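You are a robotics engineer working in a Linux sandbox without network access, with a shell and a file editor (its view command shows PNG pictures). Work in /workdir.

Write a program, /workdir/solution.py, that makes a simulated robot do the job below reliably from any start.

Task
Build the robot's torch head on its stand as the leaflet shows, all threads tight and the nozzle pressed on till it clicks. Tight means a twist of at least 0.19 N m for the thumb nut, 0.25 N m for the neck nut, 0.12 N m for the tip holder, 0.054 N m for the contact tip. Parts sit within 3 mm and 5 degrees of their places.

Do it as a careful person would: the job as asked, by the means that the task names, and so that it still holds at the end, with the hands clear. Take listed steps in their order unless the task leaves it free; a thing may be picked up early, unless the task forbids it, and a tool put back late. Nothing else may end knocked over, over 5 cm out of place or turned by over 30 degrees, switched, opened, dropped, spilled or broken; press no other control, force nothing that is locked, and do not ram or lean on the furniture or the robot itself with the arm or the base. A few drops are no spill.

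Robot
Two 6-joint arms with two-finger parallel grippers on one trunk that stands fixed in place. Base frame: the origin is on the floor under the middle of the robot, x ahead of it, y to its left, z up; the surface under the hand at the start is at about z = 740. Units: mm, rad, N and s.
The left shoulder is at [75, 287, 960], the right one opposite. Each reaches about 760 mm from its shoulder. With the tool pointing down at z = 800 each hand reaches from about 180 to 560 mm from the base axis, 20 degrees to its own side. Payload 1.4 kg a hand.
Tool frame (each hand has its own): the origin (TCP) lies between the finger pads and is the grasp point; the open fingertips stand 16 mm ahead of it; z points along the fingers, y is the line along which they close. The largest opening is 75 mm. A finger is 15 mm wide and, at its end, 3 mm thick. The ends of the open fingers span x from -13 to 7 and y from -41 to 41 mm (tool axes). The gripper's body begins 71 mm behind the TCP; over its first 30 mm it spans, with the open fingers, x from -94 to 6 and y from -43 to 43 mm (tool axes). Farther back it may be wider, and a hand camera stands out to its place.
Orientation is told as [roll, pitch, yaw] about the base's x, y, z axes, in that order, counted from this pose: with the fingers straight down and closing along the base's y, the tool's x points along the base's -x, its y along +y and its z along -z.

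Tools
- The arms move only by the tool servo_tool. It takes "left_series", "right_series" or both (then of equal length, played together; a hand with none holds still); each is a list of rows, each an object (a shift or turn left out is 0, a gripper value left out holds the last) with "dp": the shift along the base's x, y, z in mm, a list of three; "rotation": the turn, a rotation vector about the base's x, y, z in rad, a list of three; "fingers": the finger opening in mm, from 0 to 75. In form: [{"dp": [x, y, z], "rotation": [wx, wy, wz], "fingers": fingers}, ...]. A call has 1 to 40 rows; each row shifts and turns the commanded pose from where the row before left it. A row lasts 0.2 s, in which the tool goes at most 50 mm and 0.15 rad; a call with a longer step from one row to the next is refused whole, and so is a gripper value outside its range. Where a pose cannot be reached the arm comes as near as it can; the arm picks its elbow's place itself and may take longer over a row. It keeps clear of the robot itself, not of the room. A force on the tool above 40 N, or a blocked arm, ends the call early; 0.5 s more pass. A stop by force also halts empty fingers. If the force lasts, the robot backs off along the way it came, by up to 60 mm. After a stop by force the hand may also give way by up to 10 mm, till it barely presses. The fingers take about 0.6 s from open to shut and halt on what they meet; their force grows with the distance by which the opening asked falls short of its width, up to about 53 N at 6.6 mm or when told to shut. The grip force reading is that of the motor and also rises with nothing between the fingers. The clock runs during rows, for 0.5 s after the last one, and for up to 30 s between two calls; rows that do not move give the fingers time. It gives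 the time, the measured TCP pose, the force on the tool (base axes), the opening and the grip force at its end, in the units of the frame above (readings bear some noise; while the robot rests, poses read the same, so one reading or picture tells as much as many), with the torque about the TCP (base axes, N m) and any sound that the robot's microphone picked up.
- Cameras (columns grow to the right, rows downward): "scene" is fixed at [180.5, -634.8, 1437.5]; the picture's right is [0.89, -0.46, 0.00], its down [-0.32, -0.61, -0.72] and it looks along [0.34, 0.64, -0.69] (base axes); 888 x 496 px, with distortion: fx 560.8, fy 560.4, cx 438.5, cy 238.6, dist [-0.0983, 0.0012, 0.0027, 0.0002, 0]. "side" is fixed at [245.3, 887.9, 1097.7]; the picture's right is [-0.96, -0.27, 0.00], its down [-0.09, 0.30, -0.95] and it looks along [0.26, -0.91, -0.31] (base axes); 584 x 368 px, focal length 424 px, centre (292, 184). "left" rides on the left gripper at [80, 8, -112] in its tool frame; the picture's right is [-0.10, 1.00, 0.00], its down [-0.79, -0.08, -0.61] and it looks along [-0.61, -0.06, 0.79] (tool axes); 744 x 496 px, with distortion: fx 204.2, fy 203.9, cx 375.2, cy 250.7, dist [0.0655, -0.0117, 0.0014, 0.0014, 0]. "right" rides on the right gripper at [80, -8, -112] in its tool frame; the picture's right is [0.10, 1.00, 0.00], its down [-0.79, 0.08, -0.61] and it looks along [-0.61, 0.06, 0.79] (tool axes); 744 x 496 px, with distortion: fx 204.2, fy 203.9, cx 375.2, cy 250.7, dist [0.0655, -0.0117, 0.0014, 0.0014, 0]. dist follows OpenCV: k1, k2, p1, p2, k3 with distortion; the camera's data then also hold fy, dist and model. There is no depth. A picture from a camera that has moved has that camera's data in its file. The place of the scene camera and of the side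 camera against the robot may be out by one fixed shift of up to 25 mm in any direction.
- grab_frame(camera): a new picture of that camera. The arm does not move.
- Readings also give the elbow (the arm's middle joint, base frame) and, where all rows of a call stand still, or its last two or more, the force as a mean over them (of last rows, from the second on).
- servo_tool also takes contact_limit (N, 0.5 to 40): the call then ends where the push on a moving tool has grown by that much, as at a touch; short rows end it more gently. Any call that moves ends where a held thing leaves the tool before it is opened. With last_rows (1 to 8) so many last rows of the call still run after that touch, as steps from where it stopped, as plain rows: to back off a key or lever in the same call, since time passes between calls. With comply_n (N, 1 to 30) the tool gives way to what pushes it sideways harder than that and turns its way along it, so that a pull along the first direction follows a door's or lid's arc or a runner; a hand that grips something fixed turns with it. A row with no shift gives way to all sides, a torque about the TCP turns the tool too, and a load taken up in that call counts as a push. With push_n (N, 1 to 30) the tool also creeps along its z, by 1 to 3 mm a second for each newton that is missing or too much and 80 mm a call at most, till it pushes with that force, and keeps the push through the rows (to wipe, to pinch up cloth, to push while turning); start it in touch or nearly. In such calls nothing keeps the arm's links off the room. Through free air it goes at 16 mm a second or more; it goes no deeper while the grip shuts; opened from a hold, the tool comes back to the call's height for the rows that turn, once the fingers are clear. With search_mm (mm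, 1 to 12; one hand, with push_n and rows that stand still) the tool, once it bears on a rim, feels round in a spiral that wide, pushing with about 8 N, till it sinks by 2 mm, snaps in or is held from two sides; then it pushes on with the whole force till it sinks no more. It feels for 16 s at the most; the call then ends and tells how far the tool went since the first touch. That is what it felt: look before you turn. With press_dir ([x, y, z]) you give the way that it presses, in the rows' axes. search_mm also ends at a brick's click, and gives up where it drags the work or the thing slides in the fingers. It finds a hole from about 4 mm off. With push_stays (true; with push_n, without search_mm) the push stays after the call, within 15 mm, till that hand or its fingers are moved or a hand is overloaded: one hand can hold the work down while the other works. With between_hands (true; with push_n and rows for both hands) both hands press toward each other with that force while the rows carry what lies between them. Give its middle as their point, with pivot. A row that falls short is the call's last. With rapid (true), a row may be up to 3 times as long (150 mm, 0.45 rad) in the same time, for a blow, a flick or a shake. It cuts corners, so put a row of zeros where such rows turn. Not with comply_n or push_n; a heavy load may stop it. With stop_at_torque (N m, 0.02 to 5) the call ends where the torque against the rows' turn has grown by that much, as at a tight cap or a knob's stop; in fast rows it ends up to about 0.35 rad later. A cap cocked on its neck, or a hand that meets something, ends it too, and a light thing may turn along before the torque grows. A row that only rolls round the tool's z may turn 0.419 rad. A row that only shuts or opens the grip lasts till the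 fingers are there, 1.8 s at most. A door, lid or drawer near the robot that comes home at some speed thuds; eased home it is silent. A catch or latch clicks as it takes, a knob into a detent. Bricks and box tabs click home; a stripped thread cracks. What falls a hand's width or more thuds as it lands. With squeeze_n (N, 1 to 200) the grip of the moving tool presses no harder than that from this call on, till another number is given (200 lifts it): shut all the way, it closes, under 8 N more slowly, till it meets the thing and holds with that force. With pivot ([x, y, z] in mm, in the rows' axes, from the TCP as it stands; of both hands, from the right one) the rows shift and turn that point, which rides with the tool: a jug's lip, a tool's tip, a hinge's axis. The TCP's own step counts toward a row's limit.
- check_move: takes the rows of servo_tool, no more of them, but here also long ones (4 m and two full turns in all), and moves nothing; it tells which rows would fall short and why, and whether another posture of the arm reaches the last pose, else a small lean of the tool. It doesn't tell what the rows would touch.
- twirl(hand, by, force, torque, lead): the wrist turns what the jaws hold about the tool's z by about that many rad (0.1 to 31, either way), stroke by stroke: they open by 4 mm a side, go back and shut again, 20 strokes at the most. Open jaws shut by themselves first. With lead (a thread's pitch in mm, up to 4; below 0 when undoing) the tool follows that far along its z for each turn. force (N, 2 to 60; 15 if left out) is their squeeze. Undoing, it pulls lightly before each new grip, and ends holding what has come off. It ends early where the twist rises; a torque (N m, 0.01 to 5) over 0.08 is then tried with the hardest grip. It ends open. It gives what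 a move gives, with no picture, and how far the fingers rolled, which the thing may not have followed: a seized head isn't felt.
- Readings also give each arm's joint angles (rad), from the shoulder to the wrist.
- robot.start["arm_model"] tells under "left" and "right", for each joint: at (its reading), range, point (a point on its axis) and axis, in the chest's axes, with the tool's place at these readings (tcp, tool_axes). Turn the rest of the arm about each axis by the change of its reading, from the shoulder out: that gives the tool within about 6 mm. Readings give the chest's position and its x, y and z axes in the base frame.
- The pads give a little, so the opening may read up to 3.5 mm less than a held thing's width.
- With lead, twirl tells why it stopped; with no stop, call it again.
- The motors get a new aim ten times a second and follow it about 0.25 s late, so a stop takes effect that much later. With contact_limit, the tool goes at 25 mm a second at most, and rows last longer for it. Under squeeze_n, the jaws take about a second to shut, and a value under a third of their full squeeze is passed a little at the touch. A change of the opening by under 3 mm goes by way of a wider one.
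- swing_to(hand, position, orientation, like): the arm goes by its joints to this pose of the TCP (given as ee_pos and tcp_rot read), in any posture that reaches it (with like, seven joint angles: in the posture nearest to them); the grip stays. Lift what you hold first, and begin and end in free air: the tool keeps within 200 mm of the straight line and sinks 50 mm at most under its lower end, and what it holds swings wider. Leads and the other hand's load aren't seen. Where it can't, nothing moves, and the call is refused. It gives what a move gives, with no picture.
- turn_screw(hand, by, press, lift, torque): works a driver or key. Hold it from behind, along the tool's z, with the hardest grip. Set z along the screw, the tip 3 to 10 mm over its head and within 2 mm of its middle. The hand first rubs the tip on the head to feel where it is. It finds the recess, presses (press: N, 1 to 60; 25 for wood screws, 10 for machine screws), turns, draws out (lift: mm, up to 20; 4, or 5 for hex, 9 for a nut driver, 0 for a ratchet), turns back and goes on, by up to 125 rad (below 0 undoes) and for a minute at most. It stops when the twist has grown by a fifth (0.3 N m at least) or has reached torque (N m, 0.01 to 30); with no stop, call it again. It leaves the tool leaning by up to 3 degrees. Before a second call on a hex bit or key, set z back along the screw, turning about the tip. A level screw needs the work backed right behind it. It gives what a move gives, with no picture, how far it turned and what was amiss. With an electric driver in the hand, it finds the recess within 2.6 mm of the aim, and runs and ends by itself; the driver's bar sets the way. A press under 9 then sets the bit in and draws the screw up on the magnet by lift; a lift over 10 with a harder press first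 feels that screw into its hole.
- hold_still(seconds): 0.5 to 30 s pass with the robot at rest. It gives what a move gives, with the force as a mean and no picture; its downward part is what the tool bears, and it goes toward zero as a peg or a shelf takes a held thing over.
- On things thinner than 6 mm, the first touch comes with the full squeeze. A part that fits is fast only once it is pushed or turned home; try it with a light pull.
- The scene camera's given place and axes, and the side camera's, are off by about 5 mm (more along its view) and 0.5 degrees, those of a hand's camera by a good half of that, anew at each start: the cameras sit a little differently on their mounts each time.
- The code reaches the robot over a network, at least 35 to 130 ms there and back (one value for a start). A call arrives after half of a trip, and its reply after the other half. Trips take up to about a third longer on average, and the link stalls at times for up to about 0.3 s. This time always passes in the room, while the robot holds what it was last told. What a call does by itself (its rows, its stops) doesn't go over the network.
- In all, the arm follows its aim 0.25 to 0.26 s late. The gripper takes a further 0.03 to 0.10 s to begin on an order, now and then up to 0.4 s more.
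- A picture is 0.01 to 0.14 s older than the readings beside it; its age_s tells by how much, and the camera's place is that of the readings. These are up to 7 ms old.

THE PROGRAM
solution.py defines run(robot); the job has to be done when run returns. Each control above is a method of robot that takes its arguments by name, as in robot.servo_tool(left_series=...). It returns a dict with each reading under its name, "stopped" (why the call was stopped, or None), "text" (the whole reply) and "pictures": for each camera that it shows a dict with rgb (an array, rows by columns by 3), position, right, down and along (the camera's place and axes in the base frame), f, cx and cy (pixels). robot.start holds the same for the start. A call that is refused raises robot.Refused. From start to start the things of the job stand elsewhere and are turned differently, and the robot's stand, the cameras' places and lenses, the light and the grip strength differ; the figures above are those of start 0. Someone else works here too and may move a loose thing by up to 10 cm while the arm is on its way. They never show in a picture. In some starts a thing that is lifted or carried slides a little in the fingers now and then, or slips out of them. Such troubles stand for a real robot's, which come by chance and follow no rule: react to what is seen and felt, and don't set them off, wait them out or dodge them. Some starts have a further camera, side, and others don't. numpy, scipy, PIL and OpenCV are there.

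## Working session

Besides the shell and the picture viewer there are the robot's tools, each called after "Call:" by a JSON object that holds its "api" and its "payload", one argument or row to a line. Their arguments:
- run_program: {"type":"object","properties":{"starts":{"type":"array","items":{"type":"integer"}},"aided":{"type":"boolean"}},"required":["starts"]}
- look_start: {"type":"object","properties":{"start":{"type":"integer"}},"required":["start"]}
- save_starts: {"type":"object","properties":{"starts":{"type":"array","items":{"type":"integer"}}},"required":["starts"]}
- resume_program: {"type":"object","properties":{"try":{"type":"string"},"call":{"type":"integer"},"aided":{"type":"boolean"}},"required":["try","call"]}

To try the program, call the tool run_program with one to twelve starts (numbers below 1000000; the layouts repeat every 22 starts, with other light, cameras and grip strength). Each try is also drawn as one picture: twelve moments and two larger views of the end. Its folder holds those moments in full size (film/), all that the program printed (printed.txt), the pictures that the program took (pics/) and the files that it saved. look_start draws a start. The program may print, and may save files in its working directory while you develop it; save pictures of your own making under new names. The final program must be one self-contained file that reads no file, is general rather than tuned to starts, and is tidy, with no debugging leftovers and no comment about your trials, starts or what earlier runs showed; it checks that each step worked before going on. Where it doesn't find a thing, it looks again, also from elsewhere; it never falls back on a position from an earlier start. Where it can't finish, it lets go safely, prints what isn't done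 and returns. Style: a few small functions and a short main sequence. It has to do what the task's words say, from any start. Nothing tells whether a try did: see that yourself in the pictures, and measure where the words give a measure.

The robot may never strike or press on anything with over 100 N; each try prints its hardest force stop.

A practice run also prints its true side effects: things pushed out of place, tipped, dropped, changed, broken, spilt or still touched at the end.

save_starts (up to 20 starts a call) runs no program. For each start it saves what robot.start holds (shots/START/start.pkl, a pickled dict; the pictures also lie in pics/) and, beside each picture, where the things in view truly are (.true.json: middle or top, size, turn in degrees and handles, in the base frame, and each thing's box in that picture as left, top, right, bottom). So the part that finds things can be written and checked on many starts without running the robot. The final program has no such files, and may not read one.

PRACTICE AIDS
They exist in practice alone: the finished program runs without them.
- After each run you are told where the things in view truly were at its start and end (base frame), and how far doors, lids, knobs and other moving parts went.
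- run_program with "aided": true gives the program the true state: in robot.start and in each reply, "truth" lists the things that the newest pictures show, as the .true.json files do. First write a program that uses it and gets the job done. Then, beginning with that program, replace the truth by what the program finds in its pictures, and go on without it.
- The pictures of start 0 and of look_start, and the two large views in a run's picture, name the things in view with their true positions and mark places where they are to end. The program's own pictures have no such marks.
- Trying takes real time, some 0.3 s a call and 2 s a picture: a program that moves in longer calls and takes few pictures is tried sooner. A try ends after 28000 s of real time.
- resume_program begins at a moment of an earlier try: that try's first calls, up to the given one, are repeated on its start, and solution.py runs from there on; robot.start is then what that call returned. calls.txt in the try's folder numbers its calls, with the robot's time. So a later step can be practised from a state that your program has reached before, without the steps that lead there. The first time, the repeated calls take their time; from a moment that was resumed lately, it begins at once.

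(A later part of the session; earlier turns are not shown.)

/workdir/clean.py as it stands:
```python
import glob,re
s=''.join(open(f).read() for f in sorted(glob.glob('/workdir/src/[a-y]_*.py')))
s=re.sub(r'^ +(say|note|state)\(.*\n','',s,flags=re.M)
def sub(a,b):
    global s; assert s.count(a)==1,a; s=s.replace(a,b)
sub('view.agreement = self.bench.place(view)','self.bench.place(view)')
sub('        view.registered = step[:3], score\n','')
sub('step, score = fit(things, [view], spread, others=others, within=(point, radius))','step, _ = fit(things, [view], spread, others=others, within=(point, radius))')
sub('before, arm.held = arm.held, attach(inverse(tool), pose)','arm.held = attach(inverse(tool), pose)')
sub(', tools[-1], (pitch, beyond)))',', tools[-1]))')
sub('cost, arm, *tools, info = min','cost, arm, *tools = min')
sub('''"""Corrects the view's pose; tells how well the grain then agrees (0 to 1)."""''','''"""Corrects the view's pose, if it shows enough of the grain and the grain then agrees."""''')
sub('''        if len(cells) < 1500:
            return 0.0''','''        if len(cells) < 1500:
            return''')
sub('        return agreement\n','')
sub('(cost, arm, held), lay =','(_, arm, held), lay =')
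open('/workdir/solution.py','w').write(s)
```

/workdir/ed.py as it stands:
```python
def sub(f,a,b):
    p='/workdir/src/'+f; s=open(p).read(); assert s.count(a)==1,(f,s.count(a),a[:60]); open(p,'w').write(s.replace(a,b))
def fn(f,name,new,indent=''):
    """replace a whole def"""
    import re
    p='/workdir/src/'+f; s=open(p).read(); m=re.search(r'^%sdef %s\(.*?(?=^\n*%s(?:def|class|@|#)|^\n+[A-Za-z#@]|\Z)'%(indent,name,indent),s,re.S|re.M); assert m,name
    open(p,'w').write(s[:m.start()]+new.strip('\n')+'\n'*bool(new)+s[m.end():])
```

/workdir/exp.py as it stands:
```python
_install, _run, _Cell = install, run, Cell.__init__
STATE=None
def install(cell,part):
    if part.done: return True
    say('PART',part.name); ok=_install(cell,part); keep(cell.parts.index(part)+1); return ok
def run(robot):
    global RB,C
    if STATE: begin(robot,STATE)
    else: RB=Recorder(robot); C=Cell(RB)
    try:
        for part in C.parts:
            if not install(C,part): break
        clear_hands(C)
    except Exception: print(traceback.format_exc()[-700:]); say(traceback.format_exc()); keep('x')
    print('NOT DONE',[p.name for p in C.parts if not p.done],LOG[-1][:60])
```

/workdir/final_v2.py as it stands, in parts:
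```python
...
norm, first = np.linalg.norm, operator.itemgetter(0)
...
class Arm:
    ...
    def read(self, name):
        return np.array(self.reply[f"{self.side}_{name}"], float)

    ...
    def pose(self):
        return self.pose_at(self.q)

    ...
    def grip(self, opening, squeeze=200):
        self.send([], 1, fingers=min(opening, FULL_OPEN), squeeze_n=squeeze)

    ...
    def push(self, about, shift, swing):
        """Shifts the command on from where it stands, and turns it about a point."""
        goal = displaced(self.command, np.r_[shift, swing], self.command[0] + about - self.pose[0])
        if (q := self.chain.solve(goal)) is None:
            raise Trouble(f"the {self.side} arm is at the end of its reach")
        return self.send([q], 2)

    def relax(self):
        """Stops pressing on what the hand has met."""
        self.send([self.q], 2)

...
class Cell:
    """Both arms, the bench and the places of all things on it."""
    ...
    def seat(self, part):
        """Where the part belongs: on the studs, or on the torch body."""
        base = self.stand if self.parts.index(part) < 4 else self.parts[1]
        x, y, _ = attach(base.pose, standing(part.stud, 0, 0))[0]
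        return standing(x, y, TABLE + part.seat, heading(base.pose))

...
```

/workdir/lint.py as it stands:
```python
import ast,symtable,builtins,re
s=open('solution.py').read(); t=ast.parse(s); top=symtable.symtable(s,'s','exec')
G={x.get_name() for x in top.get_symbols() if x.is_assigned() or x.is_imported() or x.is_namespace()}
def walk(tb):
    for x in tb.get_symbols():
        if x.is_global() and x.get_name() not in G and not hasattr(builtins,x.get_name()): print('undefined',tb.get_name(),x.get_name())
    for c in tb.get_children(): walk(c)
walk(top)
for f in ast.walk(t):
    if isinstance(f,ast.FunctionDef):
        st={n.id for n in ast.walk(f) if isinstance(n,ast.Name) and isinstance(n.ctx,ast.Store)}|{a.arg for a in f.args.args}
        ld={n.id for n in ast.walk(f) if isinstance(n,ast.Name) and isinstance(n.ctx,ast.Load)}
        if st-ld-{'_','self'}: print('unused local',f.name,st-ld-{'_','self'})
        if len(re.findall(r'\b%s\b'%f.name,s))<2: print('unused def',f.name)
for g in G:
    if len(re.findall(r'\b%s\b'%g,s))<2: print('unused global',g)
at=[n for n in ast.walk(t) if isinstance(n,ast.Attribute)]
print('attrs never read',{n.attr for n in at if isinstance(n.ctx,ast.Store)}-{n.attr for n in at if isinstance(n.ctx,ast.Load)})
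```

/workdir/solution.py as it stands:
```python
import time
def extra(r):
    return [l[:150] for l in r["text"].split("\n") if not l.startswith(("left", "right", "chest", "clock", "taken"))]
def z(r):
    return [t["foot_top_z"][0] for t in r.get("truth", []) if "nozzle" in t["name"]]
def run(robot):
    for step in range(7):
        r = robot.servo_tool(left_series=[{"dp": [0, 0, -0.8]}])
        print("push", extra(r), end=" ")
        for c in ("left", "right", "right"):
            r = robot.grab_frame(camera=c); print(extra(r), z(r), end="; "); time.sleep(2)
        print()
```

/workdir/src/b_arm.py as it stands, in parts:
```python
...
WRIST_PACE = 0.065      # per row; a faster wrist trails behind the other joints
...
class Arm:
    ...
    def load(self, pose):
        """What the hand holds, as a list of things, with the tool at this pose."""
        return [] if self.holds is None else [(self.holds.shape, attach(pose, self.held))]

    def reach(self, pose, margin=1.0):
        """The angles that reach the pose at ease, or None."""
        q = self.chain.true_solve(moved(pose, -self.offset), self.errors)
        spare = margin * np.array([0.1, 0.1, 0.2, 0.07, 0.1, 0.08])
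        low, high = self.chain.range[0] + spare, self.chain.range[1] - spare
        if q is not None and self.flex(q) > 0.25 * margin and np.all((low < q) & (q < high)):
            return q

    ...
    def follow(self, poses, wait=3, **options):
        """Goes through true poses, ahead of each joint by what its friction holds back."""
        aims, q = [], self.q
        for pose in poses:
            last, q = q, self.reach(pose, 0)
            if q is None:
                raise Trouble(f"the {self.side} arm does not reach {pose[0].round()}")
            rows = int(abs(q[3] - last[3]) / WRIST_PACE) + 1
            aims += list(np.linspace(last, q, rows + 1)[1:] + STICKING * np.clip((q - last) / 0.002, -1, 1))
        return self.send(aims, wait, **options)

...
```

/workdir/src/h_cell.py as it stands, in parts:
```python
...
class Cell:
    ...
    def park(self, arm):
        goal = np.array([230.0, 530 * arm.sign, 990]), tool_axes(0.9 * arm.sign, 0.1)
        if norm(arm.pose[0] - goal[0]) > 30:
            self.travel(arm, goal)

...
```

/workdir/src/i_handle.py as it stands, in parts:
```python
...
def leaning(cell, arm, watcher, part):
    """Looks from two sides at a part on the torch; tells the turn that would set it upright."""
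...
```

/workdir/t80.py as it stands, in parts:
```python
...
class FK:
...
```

```bash
cd /workdir && python3 - <<'E'
exec(open('/workdir/ed.py').read())
fn('i_handle.py','bear_down','''
def bear_down(cell, arm, watcher, part):
    """Grips the part, keeps it upright and presses till it is home, clicks or is borne. Tells how far it then leans.

    While the part stands on a rim, the hand eases off and leads it toward the middle.
    """
    clicks = cell.clicks
    arm.grip(0)
    for step in range(22):
        swing = leaning(cell, arm, watcher, part)
        miss = cell.seat(part)[0] - part.pose[0]
        home = miss[2] > -2 and (clicks or not part.free or arm.read("wrist_force")[2] > 20)
        high = miss[2] < -part.free - 2.5
        drop = -0.3 if high and norm(miss[:2]) > 0.9 else 0.7 if step < 3 else 2.5
        if step > 2 and home or arm.push(part.pose[0], np.r_[0.7 * high * miss[:2], -drop], 0.6 * swing):
            break
        say("press", arm.read("wrist_force"))
        if cell.clicks > clicks or norm(arm.read("wrist_force")) > 32:
            break
    arm.relax()
    arm.grip(part.width + 10)
    return norm(leaning(cell, arm, watcher, part))
''')
E
cat > exp_deaf.py <<'E'
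Cell.clicks=property(lambda s:0)
exec(open('/workdir/exp.py').read()); STATE='/tmp/st_220_12.pkl'
E
python3 clean.py && python3 lint.py; cp solution.py final_v3.py; diff final_v2.py final_v3.py
```

```text
undefined top self
unused local likely_poses {'score'}
attrs never read set()
1703c1703,1704
<         home, high = miss[2] > -2 and (clicks or not part.free), miss[2] < -part.free - 2.5
---
>         home = miss[2] > -2 and (clicks or not part.free or arm.read("wrist_force")[2] > 20)
>         high = miss[2] < -part.free - 2.5
1707c1708
<         if cell.clicks > clicks or arm.read("wrist_force")[2] > 32:
---
>         if cell.clicks > clicks or norm(arm.read("wrist_force")) > 32:
1715c1716
<     """Presses the part home, with the fingers as steep as they reach."""
---
>     """Presses the part home, with the fingers as steep as they reach. A catch has to be heard or seen to take."""
1728c1729
<     if part.free and not cell.clicks:
---
>     if part.free and not cell.clicks and part.pose[0][2] > seat[2] + 0.8:
```

Call:
{"api": "run_program", "payload": {
  "starts": [236,237,238,239,240,241,242,243,244,245,246,247]
}}

```text
start 236: the program ran to its end; ended at 3255 s after 1476 calls; force stops 0; side effects: none; picture: runs/071_start236/film.png
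truly, at the start (base frame, mm): insulating plate middle [429.0, 226.0, 745.0], turned -87.0 degrees; torch body middle [618.0, 66.0, 766.0], turned 141.0 degrees; rubber boot middle [510.0, 433.0, 755.0], turned -27.0 degrees; torch neck middle [570.0, -205.0, 808.0], turned -90.0 degrees; wire liner middle [570.0, -265.0, 768.0], turned -90.0 degrees; insulator sleeve middle [395.0, -155.0, 747.0], turned 56.0 degrees; gas diffuser middle [571.0, -63.0, 746.0], turned 98.0 degrees; thumb nut middle [753.0, 214.0, 749.0], turned -18.0 degrees; thumb nut middle [624.0, 351.0, 749.0], turned 79.0 degrees; neck nut middle [393.0, 42.0, 749.0], turned -117.0 degrees; tip holder middle [408.0, -234.0, 758.0], turned 163.0 degrees; contact tip middle [570.0, -320.0, 791.0], turned -90.0 degrees; gas nozzle middle [317.0, -77.0, 777.0], turned 124.0 degrees
truly, at the end (base frame, mm): insulating plate middle [491.0, -50.0, 773.0], turned -90.0 degrees; torch body middle [491.0, -50.0, 804.0], turned 90.0 degrees; rubber boot middle [492.0, -51.0, 801.0], turned -76.0 degrees; torch neck middle [491.0, -50.0, 856.0], turned -89.0 degrees; wire liner middle [491.0, -50.0, 886.0], turned -70.0 degrees; insulator sleeve middle [491.0, -50.0, 883.0], turned 61.0 degrees; gas diffuser middle [490.0, -51.0, 919.0], turned 52.0 degrees; thumb nut middle [490.0, -100.0, 795.0], turned -127.0 degrees; thumb nut middle [490.0, 0.0, 795.0], turned 10.0 degrees; neck nut middle [491.0, -50.0, 829.0], turned -130.0 degrees; tip holder middle [491.0, -50.0, 908.0], turned 165.0 degrees; contact tip middle [491.0, -50.0, 934.0], turned -50.0 degrees; gas nozzle middle [491.0, -51.0, 916.0], turned 111.0 degrees
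Fitting the insulating plate: the left arm does not reach [ 298.  145. 1029.]
Fitting the insulating plate: the left arm does not reach [ 297.  145. 1028.]
Fitting the insulating plate: the left arm does not reach [ 296.  146. 1027.]
Fitting the insulating plate: the left arm does not reach [ 295.  146. 1026.]
Fitting the insulating plate: the left arm does not reach [ 294.  146. 1026.]
Fitting the insulating plate: the left arm does not reach [ 293.  147. 1025.]
The torch head is built.

start 237: the program ran to its end; ended at 2944 s after 1364 calls; force stops 0; side effects: none; picture: runs/071_start237/film.png
truly, at the start (base frame, mm): insulating plate middle [629.0, 333.0, 745.0], turned 96.0 degrees; torch body middle [462.0, 560.0, 766.0], turned -104.0 degrees; rubber boot middle [682.0, 502.0, 755.0], turned 158.0 degrees; torch neck middle [570.0, -5.0, 808.0], turned -90.0 degrees; wire liner middle [570.0, -65.0, 768.0], turned -90.0 degrees; insulator sleeve middle [435.0, -98.0, 747.0], turned 168.0 degrees; gas diffuser middle [409.0, 155.0, 746.0], turned -54.0 degrees; thumb nut middle [324.0, 395.0, 749.0], turned 166.0 degrees; thumb nut middle [354.0, 202.0, 749.0], turned 5.0 degrees; neck nut middle [387.0, 99.0, 749.0], turned -127.0 degrees; tip holder middle [626.0, 97.0, 758.0], turned 77.0 degrees; contact tip middle [570.0, -120.0, 791.0], turned -90.0 degrees; gas nozzle middle [423.0, -214.0, 777.0], turned -121.0 degrees
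truly, at the end (base frame, mm): insulating plate middle [490.0, 149.0, 773.0], turned 90.0 degrees; torch body middle [491.0, 150.0, 804.0], turned -90.0 degrees; rubber boot middle [491.0, 150.0, 801.0], turned 91.0 degrees; torch neck middle [491.0, 150.0, 856.0], turned -90.0 degrees; insulator sleeve middle [491.0, 150.0, 883.0], turned -167.0 degrees; gas diffuser middle [491.0, 150.0, 919.0], turned -62.0 degrees; thumb nut middle [490.0, 100.0, 795.0], turned 51.0 degrees; thumb nut middle [490.0, 200.0, 795.0], turned -45.0 degrees; neck nut middle [491.0, 150.0, 829.0], turned -125.0 degrees; tip holder middle [491.0, 150.0, 908.0], turned 99.0 degrees; contact tip middle [491.0, 150.0, 934.0], turned -71.0 degrees; gas nozzle middle [491.0, 150.0, 917.0], turned -84.0 degrees
Fitting the neck nut: the neck nut is not where it was
The torch head is built.

start 238: the program ran to its end; ended at 2788 s after 1244 calls; force stops 0; side effects: none; picture: runs/071_start238/film.png
truly, at the start (base frame, mm): insulating plate middle [369.0, 170.0, 745.0], turned -132.0 degrees; torch body middle [490.0, 444.0, 766.0], turned 102.0 degrees; rubber boot middle [576.0, 177.0, 755.0], turned -37.0 degrees; torch neck middle [570.0, -55.0, 808.0], turned -90.0 degrees; insulator sleeve middle [430.0, -72.0, 747.0], turned -25.0 degrees; gas diffuser middle [394.0, -235.0, 746.0], turned 144.0 degrees; thumb nut middle [522.0, 303.0, 749.0], turned -44.0 degrees; thumb nut middle [399.0, 350.0, 749.0], turned 3.0 degrees; neck nut middle [622.0, -293.0, 749.0], turned -37.0 degrees; tip holder middle [444.0, -120.0, 758.0], turned 121.0 degrees; contact tip middle [570.0, -170.0, 791.0], turned -90.0 degrees; gas nozzle middle [376.0, 24.0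, 777.0], turned -14.0 degrees
truly, at the end (base frame, mm): insulating plate middle [490.0, 101.0, 773.0], turned -90.0 degrees; torch body middle [491.0, 100.0, 804.0], turned 90.0 degrees; rubber boot middle [491.0, 99.0, 801.0], turned -67.0 degrees; torch neck middle [491.0, 100.0, 856.0], turned -88.0 degrees; insulator sleeve middle [491.0, 100.0, 883.0], turned -18.0 degrees; thumb nut middle [490.0, 150.0, 795.0], turned -110.0 degrees; thumb nut middle [490.0, 50.0, 795.0], turned -99.0 degrees; neck nut middle [491.0, 100.0, 829.0], turned -21.0 degrees; tip holder middle [491.0, 100.0, 908.0], turned 105.0 degrees; contact tip middle [491.0, 100.0, 934.0], turned -53.0 degrees; gas nozzle middle [491.0, 100.0, 916.0], turned 1.0 degrees
The torch head is built.

start 239: the program ran to its end; ended at 3192 s after 1433 calls; force stops 0; side effects: none; picture: runs/071_start239/film.png
truly, at the start (base frame, mm): insulating plate middle [662.0, 500.0, 745.0], turned 0.0 degrees; torch body middle [262.0, 385.0, 766.0], turned -91.0 degrees; rubber boot middle [533.0, 256.0, 755.0], turned 141.0 degrees; torch neck middle [570.0, -105.0, 808.0], turned -90.0 degrees; insulator sleeve middle [577.0, -302.0, 747.0], turned 25.0 degrees; gas diffuser middle [398.0, 9.0, 746.0], turned -58.0 degrees; thumb nut middle [250.0, 285.0, 749.0], turned 17.0 degrees; thumb nut middle [607.0, 140.0, 749.0], turned 45.0 degrees; neck nut middle [364.0, 139.0, 749.0], turned 111.0 degrees; tip holder middle [516.0, 188.0, 758.0], turned 98.0 degrees; contact tip middle [570.0, -220.0, 791.0], turned -90.0 degrees; gas nozzle middle [468.0, -197.0, 777.0], turned -80.0 degrees
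truly, at the end (base frame, mm): insulating plate middle [490.0, 49.0, 773.0], turned -90.0 degrees; torch body middle [490.0, 49.0, 804.0], turned 90.0 degrees; rubber boot middle [491.0, 49.0, 801.0], turned 122.0 degrees; torch neck middle [490.0, 49.0, 856.0], turned -88.0 degrees; insulator sleeve middle [491.0, 49.0, 883.0], turned 56.0 degrees; gas diffuser middle [490.0, 49.0, 919.0], turned -50.0 degrees; thumb nut middle [490.0, 0.0, 795.0], turned -37.0 degrees; thumb nut middle [490.0, 100.0, 795.0], turned -10.0 degrees; neck nut middle [490.0, 49.0, 829.0], turned 89.0 degrees; tip holder middle [490.0, 49.0, 908.0], turned 53.0 degrees; contact tip middle [490.0, 49.0, 934.0], turned -60.0 degrees; gas nozzle middle [490.0, 49.0, 916.0], turned -52.0 degrees
Fitting the torch body: the torch body is not where it was
The torch head is built.

start 240: the program ran to its end; ended at 2938 s after 1339 calls; force stops 0; side effects: none; picture: runs/071_start240/film.png
truly, at the start (base frame, mm): insulating plate middle [618.0, 204.0, 745.0], turned -91.0 degrees; torch body middle [445.0, 325.0, 766.0], turned -137.0 degrees; rubber boot middle [532.0, 514.0, 755.0], turned 26.0 degrees; torch neck middle [570.0, -5.0, 808.0], turned -90.0 degrees; insulator sleeve middle [558.0, 91.0, 747.0], turned 24.0 degrees; gas diffuser middle [419.0, -16.0, 746.0], turned -157.0 degrees; thumb nut middle [713.0, 337.0, 749.0], turned -136.0 degrees; thumb nut middle [467.0, 593.0, 749.0], turned -29.0 degrees; neck nut middle [451.0, -141.0, 749.0], turned -133.0 degrees; tip holder middle [396.0, 144.0, 758.0], turned -7.0 degrees; contact tip middle [570.0, -120.0, 791.0], turned -90.0 degrees; gas nozzle middle [383.0, -75.0, 777.0],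 turned -39.0 degrees
truly, at the end (base frame, mm): insulating plate middle [490.0, 150.0, 773.0], turned -90.0 degrees; torch body middle [491.0, 150.0, 804.0], turned -90.0 degrees; rubber boot middle [491.0, 150.0, 801.0], turned -37.0 degrees; torch neck middle [491.0, 150.0, 856.0], turned -87.0 degrees; insulator sleeve middle [491.0, 150.0, 883.0], turned -21.0 degrees; gas diffuser middle [491.0, 150.0, 919.0], turned -100.0 degrees; thumb nut middle [490.0, 200.0, 795.0], turned 157.0 degrees; thumb nut middle [490.0, 100.0, 795.0], turned -151.0 degrees; neck nut middle [491.0, 150.0, 829.0], turned -113.0 degrees; tip holder middle [491.0, 150.0, 908.0], turned -25.0 degrees; contact tip middle [491.0, 150.0, 934.0], turned -70.0 degrees; gas nozzle middle [490.0, 150.0, 917.0], turned -16.0 degrees
The torch head is built.

start 241: the program ran to its end; ended at 3005 s after 1289 calls; force stops 0; side effects: none; picture: runs/071_start241/film.png
truly, at the start (base frame, mm): insulating plate middle [361.0, 227.0, 745.0], turned 140.0 degrees; torch body middle [599.0, 216.0, 766.0], turned -65.0 degrees; rubber boot middle [434.0, 426.0, 755.0], turned -176.0 degrees; torch neck middle [570.0, -105.0, 808.0], turned -90.0 degrees; wire liner middle [570.0, -165.0, 768.0], turned -90.0 degrees; insulator sleeve middle [470.0, -230.0, 747.0], turned -106.0 degrees; gas diffuser middle [629.0, 65.0, 746.0], turned -88.0 degrees; thumb nut middle [685.0, 345.0, 749.0], turned -41.0 degrees; thumb nut middle [477.0, 206.0, 749.0], turned 155.0 degrees; neck nut middle [331.0, -204.0, 749.0], turned 16.0 degrees; tip holder middle [526.0, -327.0, 758.0], turned -86.0 degrees; contact tip middle [570.0, -220.0, 791.0], turned -90.0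 degrees; gas nozzle middle [456.0, -158.0, 777.0], turned -22.0 degrees
truly, at the end (base frame, mm): insulating plate middle [490.0, 49.0, 773.0], turned 90.0 degrees; torch body middle [490.0, 50.0, 804.0], turned -90.0 degrees; rubber boot middle [491.0, 50.0, 801.0], turned 123.0 degrees; torch neck middle [490.0, 50.0, 856.0], turned -88.0 degrees; insulator sleeve middle [491.0, 51.0, 883.0], turned -82.0 degrees; gas diffuser middle [490.0, 50.0, 919.0], turned -81.0 degrees; thumb nut middle [490.0, 100.0, 795.0], turned -110.0 degrees; thumb nut middle [490.0, 0.0, 795.0], turned 73.0 degrees; neck nut middle [490.0, 50.0, 829.0], turned 21.0 degrees; tip holder middle [490.0, 50.0, 908.0], turned -67.0 degrees; contact tip middle [490.0, 50.0, 934.0], turned -54.0 degrees; gas nozzle middle [490.0, 50.0, 917.0], turned 1.0 degrees
The torch head is built.

start 242: the program ran to its end; ended at 3149 s after 1358 calls; force stops 0; side effects: none; picture: runs/071_start242/film.png
truly, at the start (base frame, mm): insulating plate middle [340.0, 234.0, 745.0], turned 81.0 degrees; torch body middle [334.0, -47.0, 766.0], turned -141.0 degrees; rubber boot middle [616.0, 336.0, 755.0], turned 130.0 degrees; torch neck middle [570.0, -155.0, 808.0], turned -90.0 degrees; insulator sleeve middle [303.0, -259.0, 747.0], turned -19.0 degrees; gas diffuser middle [607.0, -104.0, 746.0], turned -173.0 degrees; thumb nut middle [594.0, 96.0, 749.0], turned 169.0 degrees; thumb nut middle [287.0, 435.0, 749.0], turned -5.0 degrees; neck nut middle [420.0, -338.0, 749.0], turned -171.0 degrees; tip holder middle [486.0, -124.0, 758.0], turned 170.0 degrees; contact tip middle [570.0, -270.0, 791.0], turned -90.0 degrees; gas nozzle middle [392.0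, -184.0, 777.0], turned -43.0 degrees
truly, at the end (base frame, mm): insulating plate middle [490.0, -1.0, 773.0], turned -90.0 degrees; torch body middle [490.0, 1.0, 804.0], turned -90.0 degrees; rubber boot middle [491.0, 0.0, 801.0], turned 85.0 degrees; torch neck middle [490.0, 1.0, 856.0], turned -89.0 degrees; insulator sleeve middle [491.0, 0.0, 883.0], turned 19.0 degrees; thumb nut middle [490.0, 50.0, 795.0], turned 117.0 degrees; thumb nut middle [490.0, -50.0, 795.0], turned -160.0 degrees; neck nut middle [490.0, 1.0, 829.0], turned -149.0 degrees; tip holder middle [490.0, 1.0, 908.0], turned 140.0 degrees; gas nozzle middle [490.0, 1.0, 916.0], turned -22.0 degrees
Fitting the insulating plate: the insulating plate is not where it was
The torch head is built.

start 243: the program ran to its end; ended at 2799 s after 1258 calls; force stops 0; side effects: none; picture: runs/071_start243/film.png
truly, at the start (base frame, mm): insulating plate middle [475.0, 368.0, 745.0], turned 146.0 degrees; torch body middle [327.0, 175.0, 766.0], turned -180.0 degrees; rubber boot middle [632.0, 403.0, 755.0], turned -48.0 degrees; torch neck middle [570.0, -5.0, 808.0], turned -90.0 degrees; wire liner middle [570.0, -65.0, 768.0], turned -90.0 degrees; insulator sleeve middle [627.0, -253.0, 747.0], turned -39.0 degrees; gas diffuser middle [458.0, -205.0, 746.0], turned -44.0 degrees; thumb nut middle [442.0, 609.0, 749.0], turned 104.0 degrees; thumb nut middle [437.0, 548.0, 749.0], turned 64.0 degrees; neck nut middle [572.0, 130.0, 749.0], turned 114.0 degrees; tip holder middle [611.0, -176.0, 758.0], turned -105.0 degrees; contact tip middle [570.0, -120.0, 791.0], turned -90.0 degrees; gas nozzle middle [430.0, 142.0, 777.0], turned 79.0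 degrees
truly, at the end (base frame, mm): insulating plate middle [490.0, 149.0, 773.0], turned 90.0 degrees; torch body middle [491.0, 150.0, 804.0], turned -90.0 degrees; rubber boot middle [491.0, 150.0, 801.0], turned -77.0 degrees; torch neck middle [490.0, 150.0, 856.0], turned -90.0 degrees; insulator sleeve middle [491.0, 151.0, 883.0], turned -1.0 degrees; thumb nut middle [490.0, 100.0, 795.0], turned -32.0 degrees; thumb nut middle [490.0, 200.0, 795.0], turned -38.0 degrees; neck nut middle [491.0, 150.0, 829.0], turned 100.0 degrees; contact tip middle [490.0, 150.0, 934.0], turned -54.0 degrees; gas nozzle middle [490.0, 150.0, 916.0], turned 50.0 degrees
Fitting the gas diffuser: the gas diffuser is not where it was
The torch head is built.

start 244: the program ran to its end; ended at 2831 s after 1269 calls; force stops 0; side effects: none; picture: runs/071_start244/film.png
truly, at the start (base frame, mm): insulating plate middle [276.0, 270.0, 745.0], turned 108.0 degrees; torch body middle [542.0, 234.0, 766.0], turned 31.0 degrees; rubber boot middle [641.0, 386.0, 755.0], turned 47.0 degrees; torch neck middle [570.0, -105.0, 808.0], turned -90.0 degrees; wire liner middle [570.0, -165.0, 768.0], turned -90.0 degrees; insulator sleeve middle [421.0, -171.0, 747.0], turned -28.0 degrees; gas diffuser middle [563.0, 102.0, 746.0], turned -148.0 degrees; thumb nut middle [582.0, 495.0, 749.0], turned -35.0 degrees; thumb nut middle [391.0, 100.0, 749.0], turned 23.0 degrees; neck nut middle [493.0, -252.0, 749.0], turned 111.0 degrees; tip holder middle [492.0, -79.0, 758.0], turned 58.0 degrees; contact tip middle [570.0, -220.0, 791.0], turned -90.0 degrees; gas nozzle middle [368.0, -26.0, 777.0], turned 160.0 degrees
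truly, at the end (base frame, mm): insulating plate middle [490.0, 51.0, 773.0], turned 90.0 degrees; torch body middle [490.0, 50.0, 804.0], turned 89.0 degrees; rubber boot middle [491.0, 50.0, 801.0], turned 5.0 degrees; torch neck middle [490.0, 50.0, 856.0], turned -91.0 degrees; insulator sleeve middle [490.0, 51.0, 883.0], turned -6.0 degrees; gas diffuser middle [490.0, 50.0, 919.0], turned -174.0 degrees; thumb nut middle [490.0, 100.0, 795.0], turned -120.0 degrees; thumb nut middle [490.0, 0.0, 795.0], turned 6.0 degrees; neck nut middle [490.0, 50.0, 829.0], turned 129.0 degrees; tip holder middle [490.0, 50.0, 908.0], turned 43.0 degrees; contact tip middle [490.0, 50.0, 934.0], turned -53.0 degrees; gas nozzle middle [490.0, 50.0, 917.0], turned -178.0 degrees
The torch head is built.

start 245: the program ran to its end; ended at 3093 s after 1415 calls; force stops 0; side effects: none; picture: runs/071_start245/film.png
truly, at the start (base frame, mm): insulating plate middle [334.0, 59.0, 745.0], turned 114.0 degrees; torch body middle [509.0, 485.0, 766.0], turned -100.0 degrees; rubber boot middle [321.0, 249.0, 755.0], turned 96.0 degrees; torch neck middle [570.0, -155.0, 808.0], turned -90.0 degrees; wire liner middle [570.0, -215.0, 768.0], turned -90.0 degrees; insulator sleeve middle [422.0, 11.0, 747.0], turned -71.0 degrees; gas diffuser middle [309.0, -210.0, 746.0], turned 22.0 degrees; thumb nut middle [547.0, 120.0, 749.0], turned 174.0 degrees; thumb nut middle [553.0, 22.0, 749.0], turned -140.0 degrees; neck nut middle [562.0, -373.0, 749.0], turned -88.0 degrees; tip holder middle [614.0, 8.0, 758.0], turned -153.0 degrees; contact tip middle [570.0, -270.0, 791.0], turned -90.0 degrees; gas nozzle middle [346.0, -159.0, 777.0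], turned 111.0 degrees
truly, at the end (base frame, mm): insulating plate middle [491.0, -1.0, 773.0], turned 90.0 degrees; torch body middle [491.0, 1.0, 804.0], turned -90.0 degrees; rubber boot middle [491.0, 0.0, 801.0], turned 101.0 degrees; torch neck middle [491.0, 1.0, 856.0], turned -87.0 degrees; insulator sleeve middle [491.0, 1.0, 883.0], turned -33.0 degrees; gas diffuser middle [491.0, 0.0, 919.0], turned 21.0 degrees; thumb nut middle [490.0, 50.0, 795.0], turned 70.0 degrees; thumb nut middle [490.0, -50.0, 795.0], turned 137.0 degrees; neck nut middle [491.0, 1.0, 829.0], turned -61.0 degrees; tip holder middle [491.0, 1.0, 908.0], turned -164.0 degrees; contact tip middle [491.0, 1.0, 934.0], turned -56.0 degrees; gas nozzle middle [490.0, 1.0, 916.0], turned 112.0 degrees
The torch head is built.

start 246: the program ran to its end; ended at 3011 s after 1305 calls; force stops 0; side effects: none; picture: runs/071_start246/film.png
truly, at the start (base frame, mm): insulating plate middle [256.0, 155.0, 745.0], turned -17.0 degrees; torch body middle [361.0, -1.0, 766.0], turned 35.0 degrees; rubber boot middle [303.0, 286.0, 755.0], turned -141.0 degrees; torch neck middle [570.0, -205.0, 808.0], turned -90.0 degrees; wire liner middle [570.0, -265.0, 768.0], turned -90.0 degrees; insulator sleeve middle [435.0, -204.0, 747.0], turned -179.0 degrees; gas diffuser middle [605.0, 48.0, 746.0], turned -51.0 degrees; thumb nut middle [567.0, 258.0, 749.0], turned 134.0 degrees; thumb nut middle [488.0, 372.0, 749.0], turned 118.0 degrees; neck nut middle [508.0, -424.0, 749.0], turned 114.0 degrees; tip holder middle [606.0, -21.0, 758.0], turned 175.0 degrees; contact tip middle [570.0, -320.0, 791.0], turned -90.0 degrees; gas nozzle middle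 [654.0, -330.0, 777.0], turned 32.0 degrees
truly, at the end (base frame, mm): insulating plate middle [491.0, -50.0, 773.0], turned -90.0 degrees; torch body middle [490.0, -49.0, 804.0], turned 90.0 degrees; rubber boot middle [491.0, -49.0, 801.0], turned -167.0 degrees; torch neck middle [490.0, -49.0, 856.0], turned -89.0 degrees; insulator sleeve middle [491.0, -49.0, 883.0], turned -170.0 degrees; gas diffuser middle [490.0, -50.0, 919.0], turned -117.0 degrees; thumb nut middle [490.0, 0.0, 795.0], turned 69.0 degrees; thumb nut middle [490.0, -100.0, 795.0], turned 3.0 degrees; neck nut middle [490.0, -49.0, 829.0], turned 136.0 degrees; tip holder middle [490.0, -49.0, 908.0], turned 150.0 degrees; contact tip middle [490.0, -49.0, 934.0], turned -54.0 degrees; gas nozzle middle [490.0, -49.0, 916.0], turned 74.0 degrees
Fitting the gas diffuser: the gas diffuser is not where it was
The torch head is built.

start 247: the program ran to its end; ended at 3008 s after 1334 calls; force stops 0; side effects: none; picture: runs/071_start247/film.png
truly, at the start (base frame, mm): insulating plate middle [489.0, 389.0, 745.0], turned 51.0 degrees; torch body middle [697.0, 389.0, 766.0], turned 179.0 degrees; rubber boot middle [343.0, 491.0, 755.0], turned 106.0 degrees; torch neck middle [570.0, -55.0, 808.0], turned -90.0 degrees; insulator sleeve middle [650.0, -14.0, 747.0], turned 91.0 degrees; gas diffuser middle [519.0, 294.0, 746.0], turned 38.0 degrees; thumb nut middle [497.0, 552.0, 749.0], turned -171.0 degrees; thumb nut middle [613.0, 171.0, 749.0], turned -100.0 degrees; neck nut middle [425.0, 106.0, 749.0], turned -159.0 degrees; tip holder middle [562.0, 16.0, 758.0], turned 26.0 degrees; contact tip middle [570.0, -170.0, 791.0], turned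 -90.0 degrees; gas nozzle middle [378.0, 14.0, 777.0], turned -58.0 degrees
truly, at the end (base frame, mm): insulating plate middle [490.0, 101.0, 773.0], turned -90.0 degrees; torch body middle [490.0, 99.0, 804.0], turned 90.0 degrees; rubber boot middle [491.0, 99.0, 801.0], turned 44.0 degrees; torch neck middle [490.0, 100.0, 856.0], turned -89.0 degrees; insulator sleeve middle [490.0, 100.0, 883.0], turned 129.0 degrees; gas diffuser middle [490.0, 99.0, 919.0], turned 10.0 degrees; thumb nut middle [490.0, 50.0, 795.0], turned 68.0 degrees; thumb nut middle [490.0, 150.0, 795.0], turned -136.0 degrees; neck nut middle [490.0, 99.0, 829.0], turned 150.0 degrees; tip holder middle [490.0, 100.0, 908.0], turned -6.0 degrees; contact tip middle [490.0, 100.0, 934.0], turned -69.0 degrees; gas nozzle middle [490.0, 99.0, 916.0], turned -36.0 degrees
The torch head is built.
```

```bash
cd /workdir && python3 - <<'E'
import os,json
R='/workdir/runs/071_start236/'
fs=sorted((f for f in os.listdir(R+'pics') if f.endswith('png') and not f.startswith('000')),key=lambda f:int(f.split('_')[0]))
L=[l.split() for l in open(R+'calls.txt')]
g=[l for l in L if l[3]=='grab_frame']
print([(l[0],f[:-4]) for f,l in list(zip(fs,g))[:3]])
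E
cat > t82.py <<'E'
__name__='x'; exec(open('t80.py').read())
for s in [236,203,232]+list(range(40)):
    C=Cell(FK(pickle.load(open(f'shots/{s}/start.pkl','rb'))))
    for a in C.arms:
        m=np.minimum(a.q-a.chain.range[0],a.chain.range[1]-a.q)
        if m.min()<0.004 or s==236: print(s,a.side,np.round(m*1000).astype(int),end='; ')
E
```

```text
[('32', '038_left'), ('34', '040_left'), ('36', '043_left')]
```

Call:
{"api": "save_starts", "payload": {
  "starts": [236]
}}

```text
shots/236: start.pkl, pics/000_scene.true.json, pics/000_right.true.json, pics/000_left.true.json, pics/000_side.true.json
```

```bash
cd /workdir && python3 t82.py
```

```text
236 left [2521 1755 1353   -6 1530 1571]; 236 right [2572 1663 1468   30 1529 1622]; 
```

View /workdir/runs/071_start247/film.png

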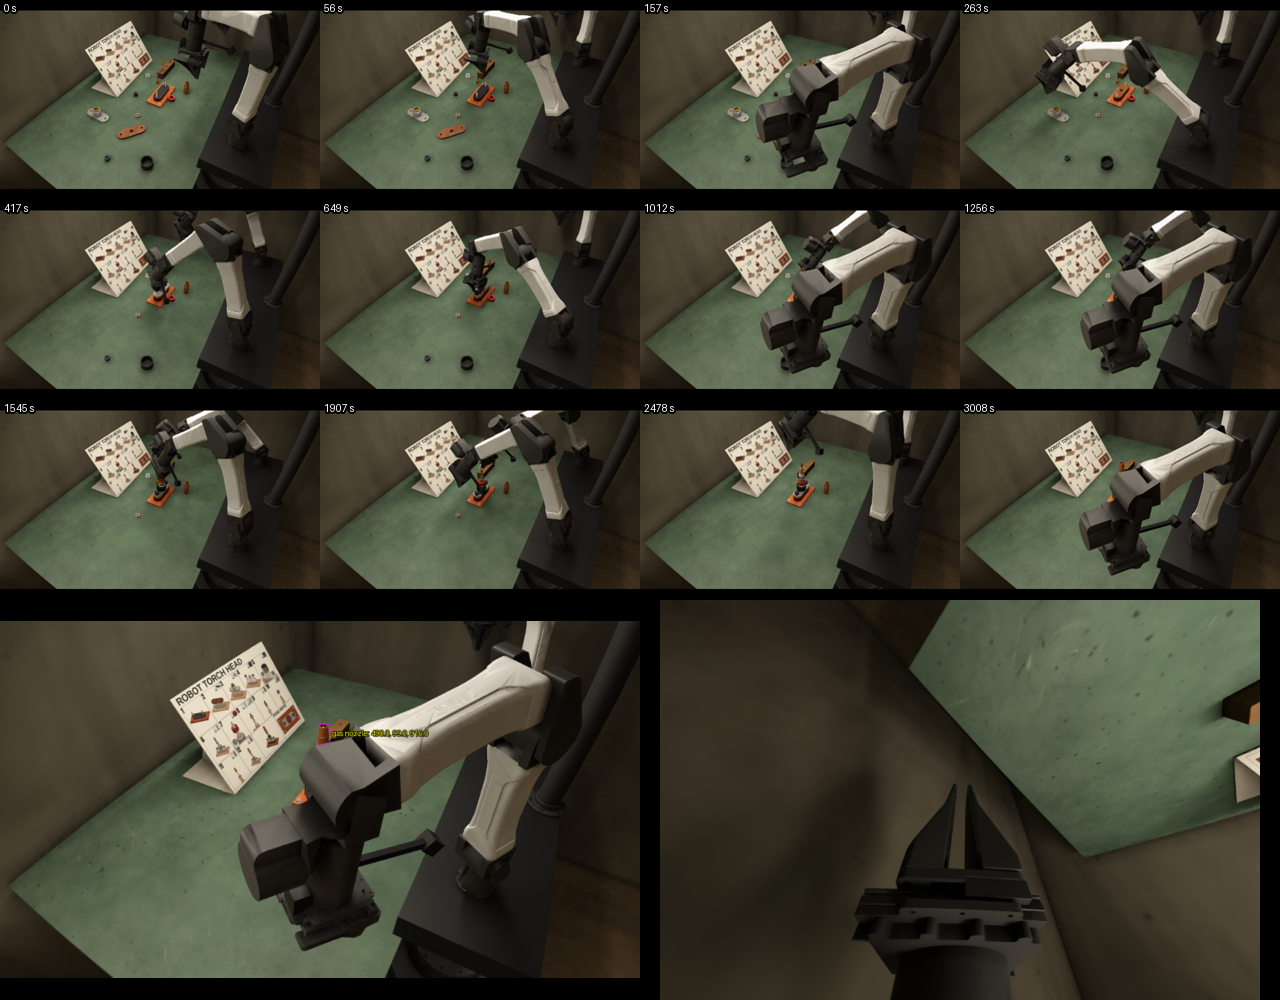

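```bash
cd /workdir && python3 - <<'E'
exec(open('/workdir/ed.py').read())
sub('b_arm.py','''        """Goes through true poses, ahead of each joint by what its friction holds back."""''','''        """Goes through true poses, ahead of each joint by what its friction holds back.

        A soft joint may rest a little past its limit, so such poses are let through and held to the limit.
        """''')
sub('b_arm.py','''            last, q = q, self.reach(pose, 0)
''','''            last, q = q, self.reach(pose, -0.5)
''')
sub('b_arm.py','''            rows = int(abs(q[3] - last[3]) / WRIST_PACE) + 1
''','''            q = np.clip(q, *self.chain.range)
            rows = int(abs(q[3] - last[3]) / WRIST_PACE) + 1
''')
E
python3 clean.py && python3 lint.py; cp solution.py final_v4.py
python3 - <<'E'
import pickle,runpy
for f in('final_v3.py','final_v4.py'):
    G=runpy.run_path('/workdir/'+f)
    class R:
        start=pickle.load(open('/workdir/shots/236/start.pkl','rb'))
        def servo_tool(s,**k): raise SystemExit('rows sent: %d'%len(k['left_series']))
    C=G['Cell'](R())
    try: C.park(C.arms[0])
    except BaseException as e: print(f,e)
E
```

```text
undefined top self
unused local likely_poses {'score'}
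attrs never read set()
final_v3.py the left arm does not reach [ 298.  145. 1029.]
final_v4.py rows sent: 40
```

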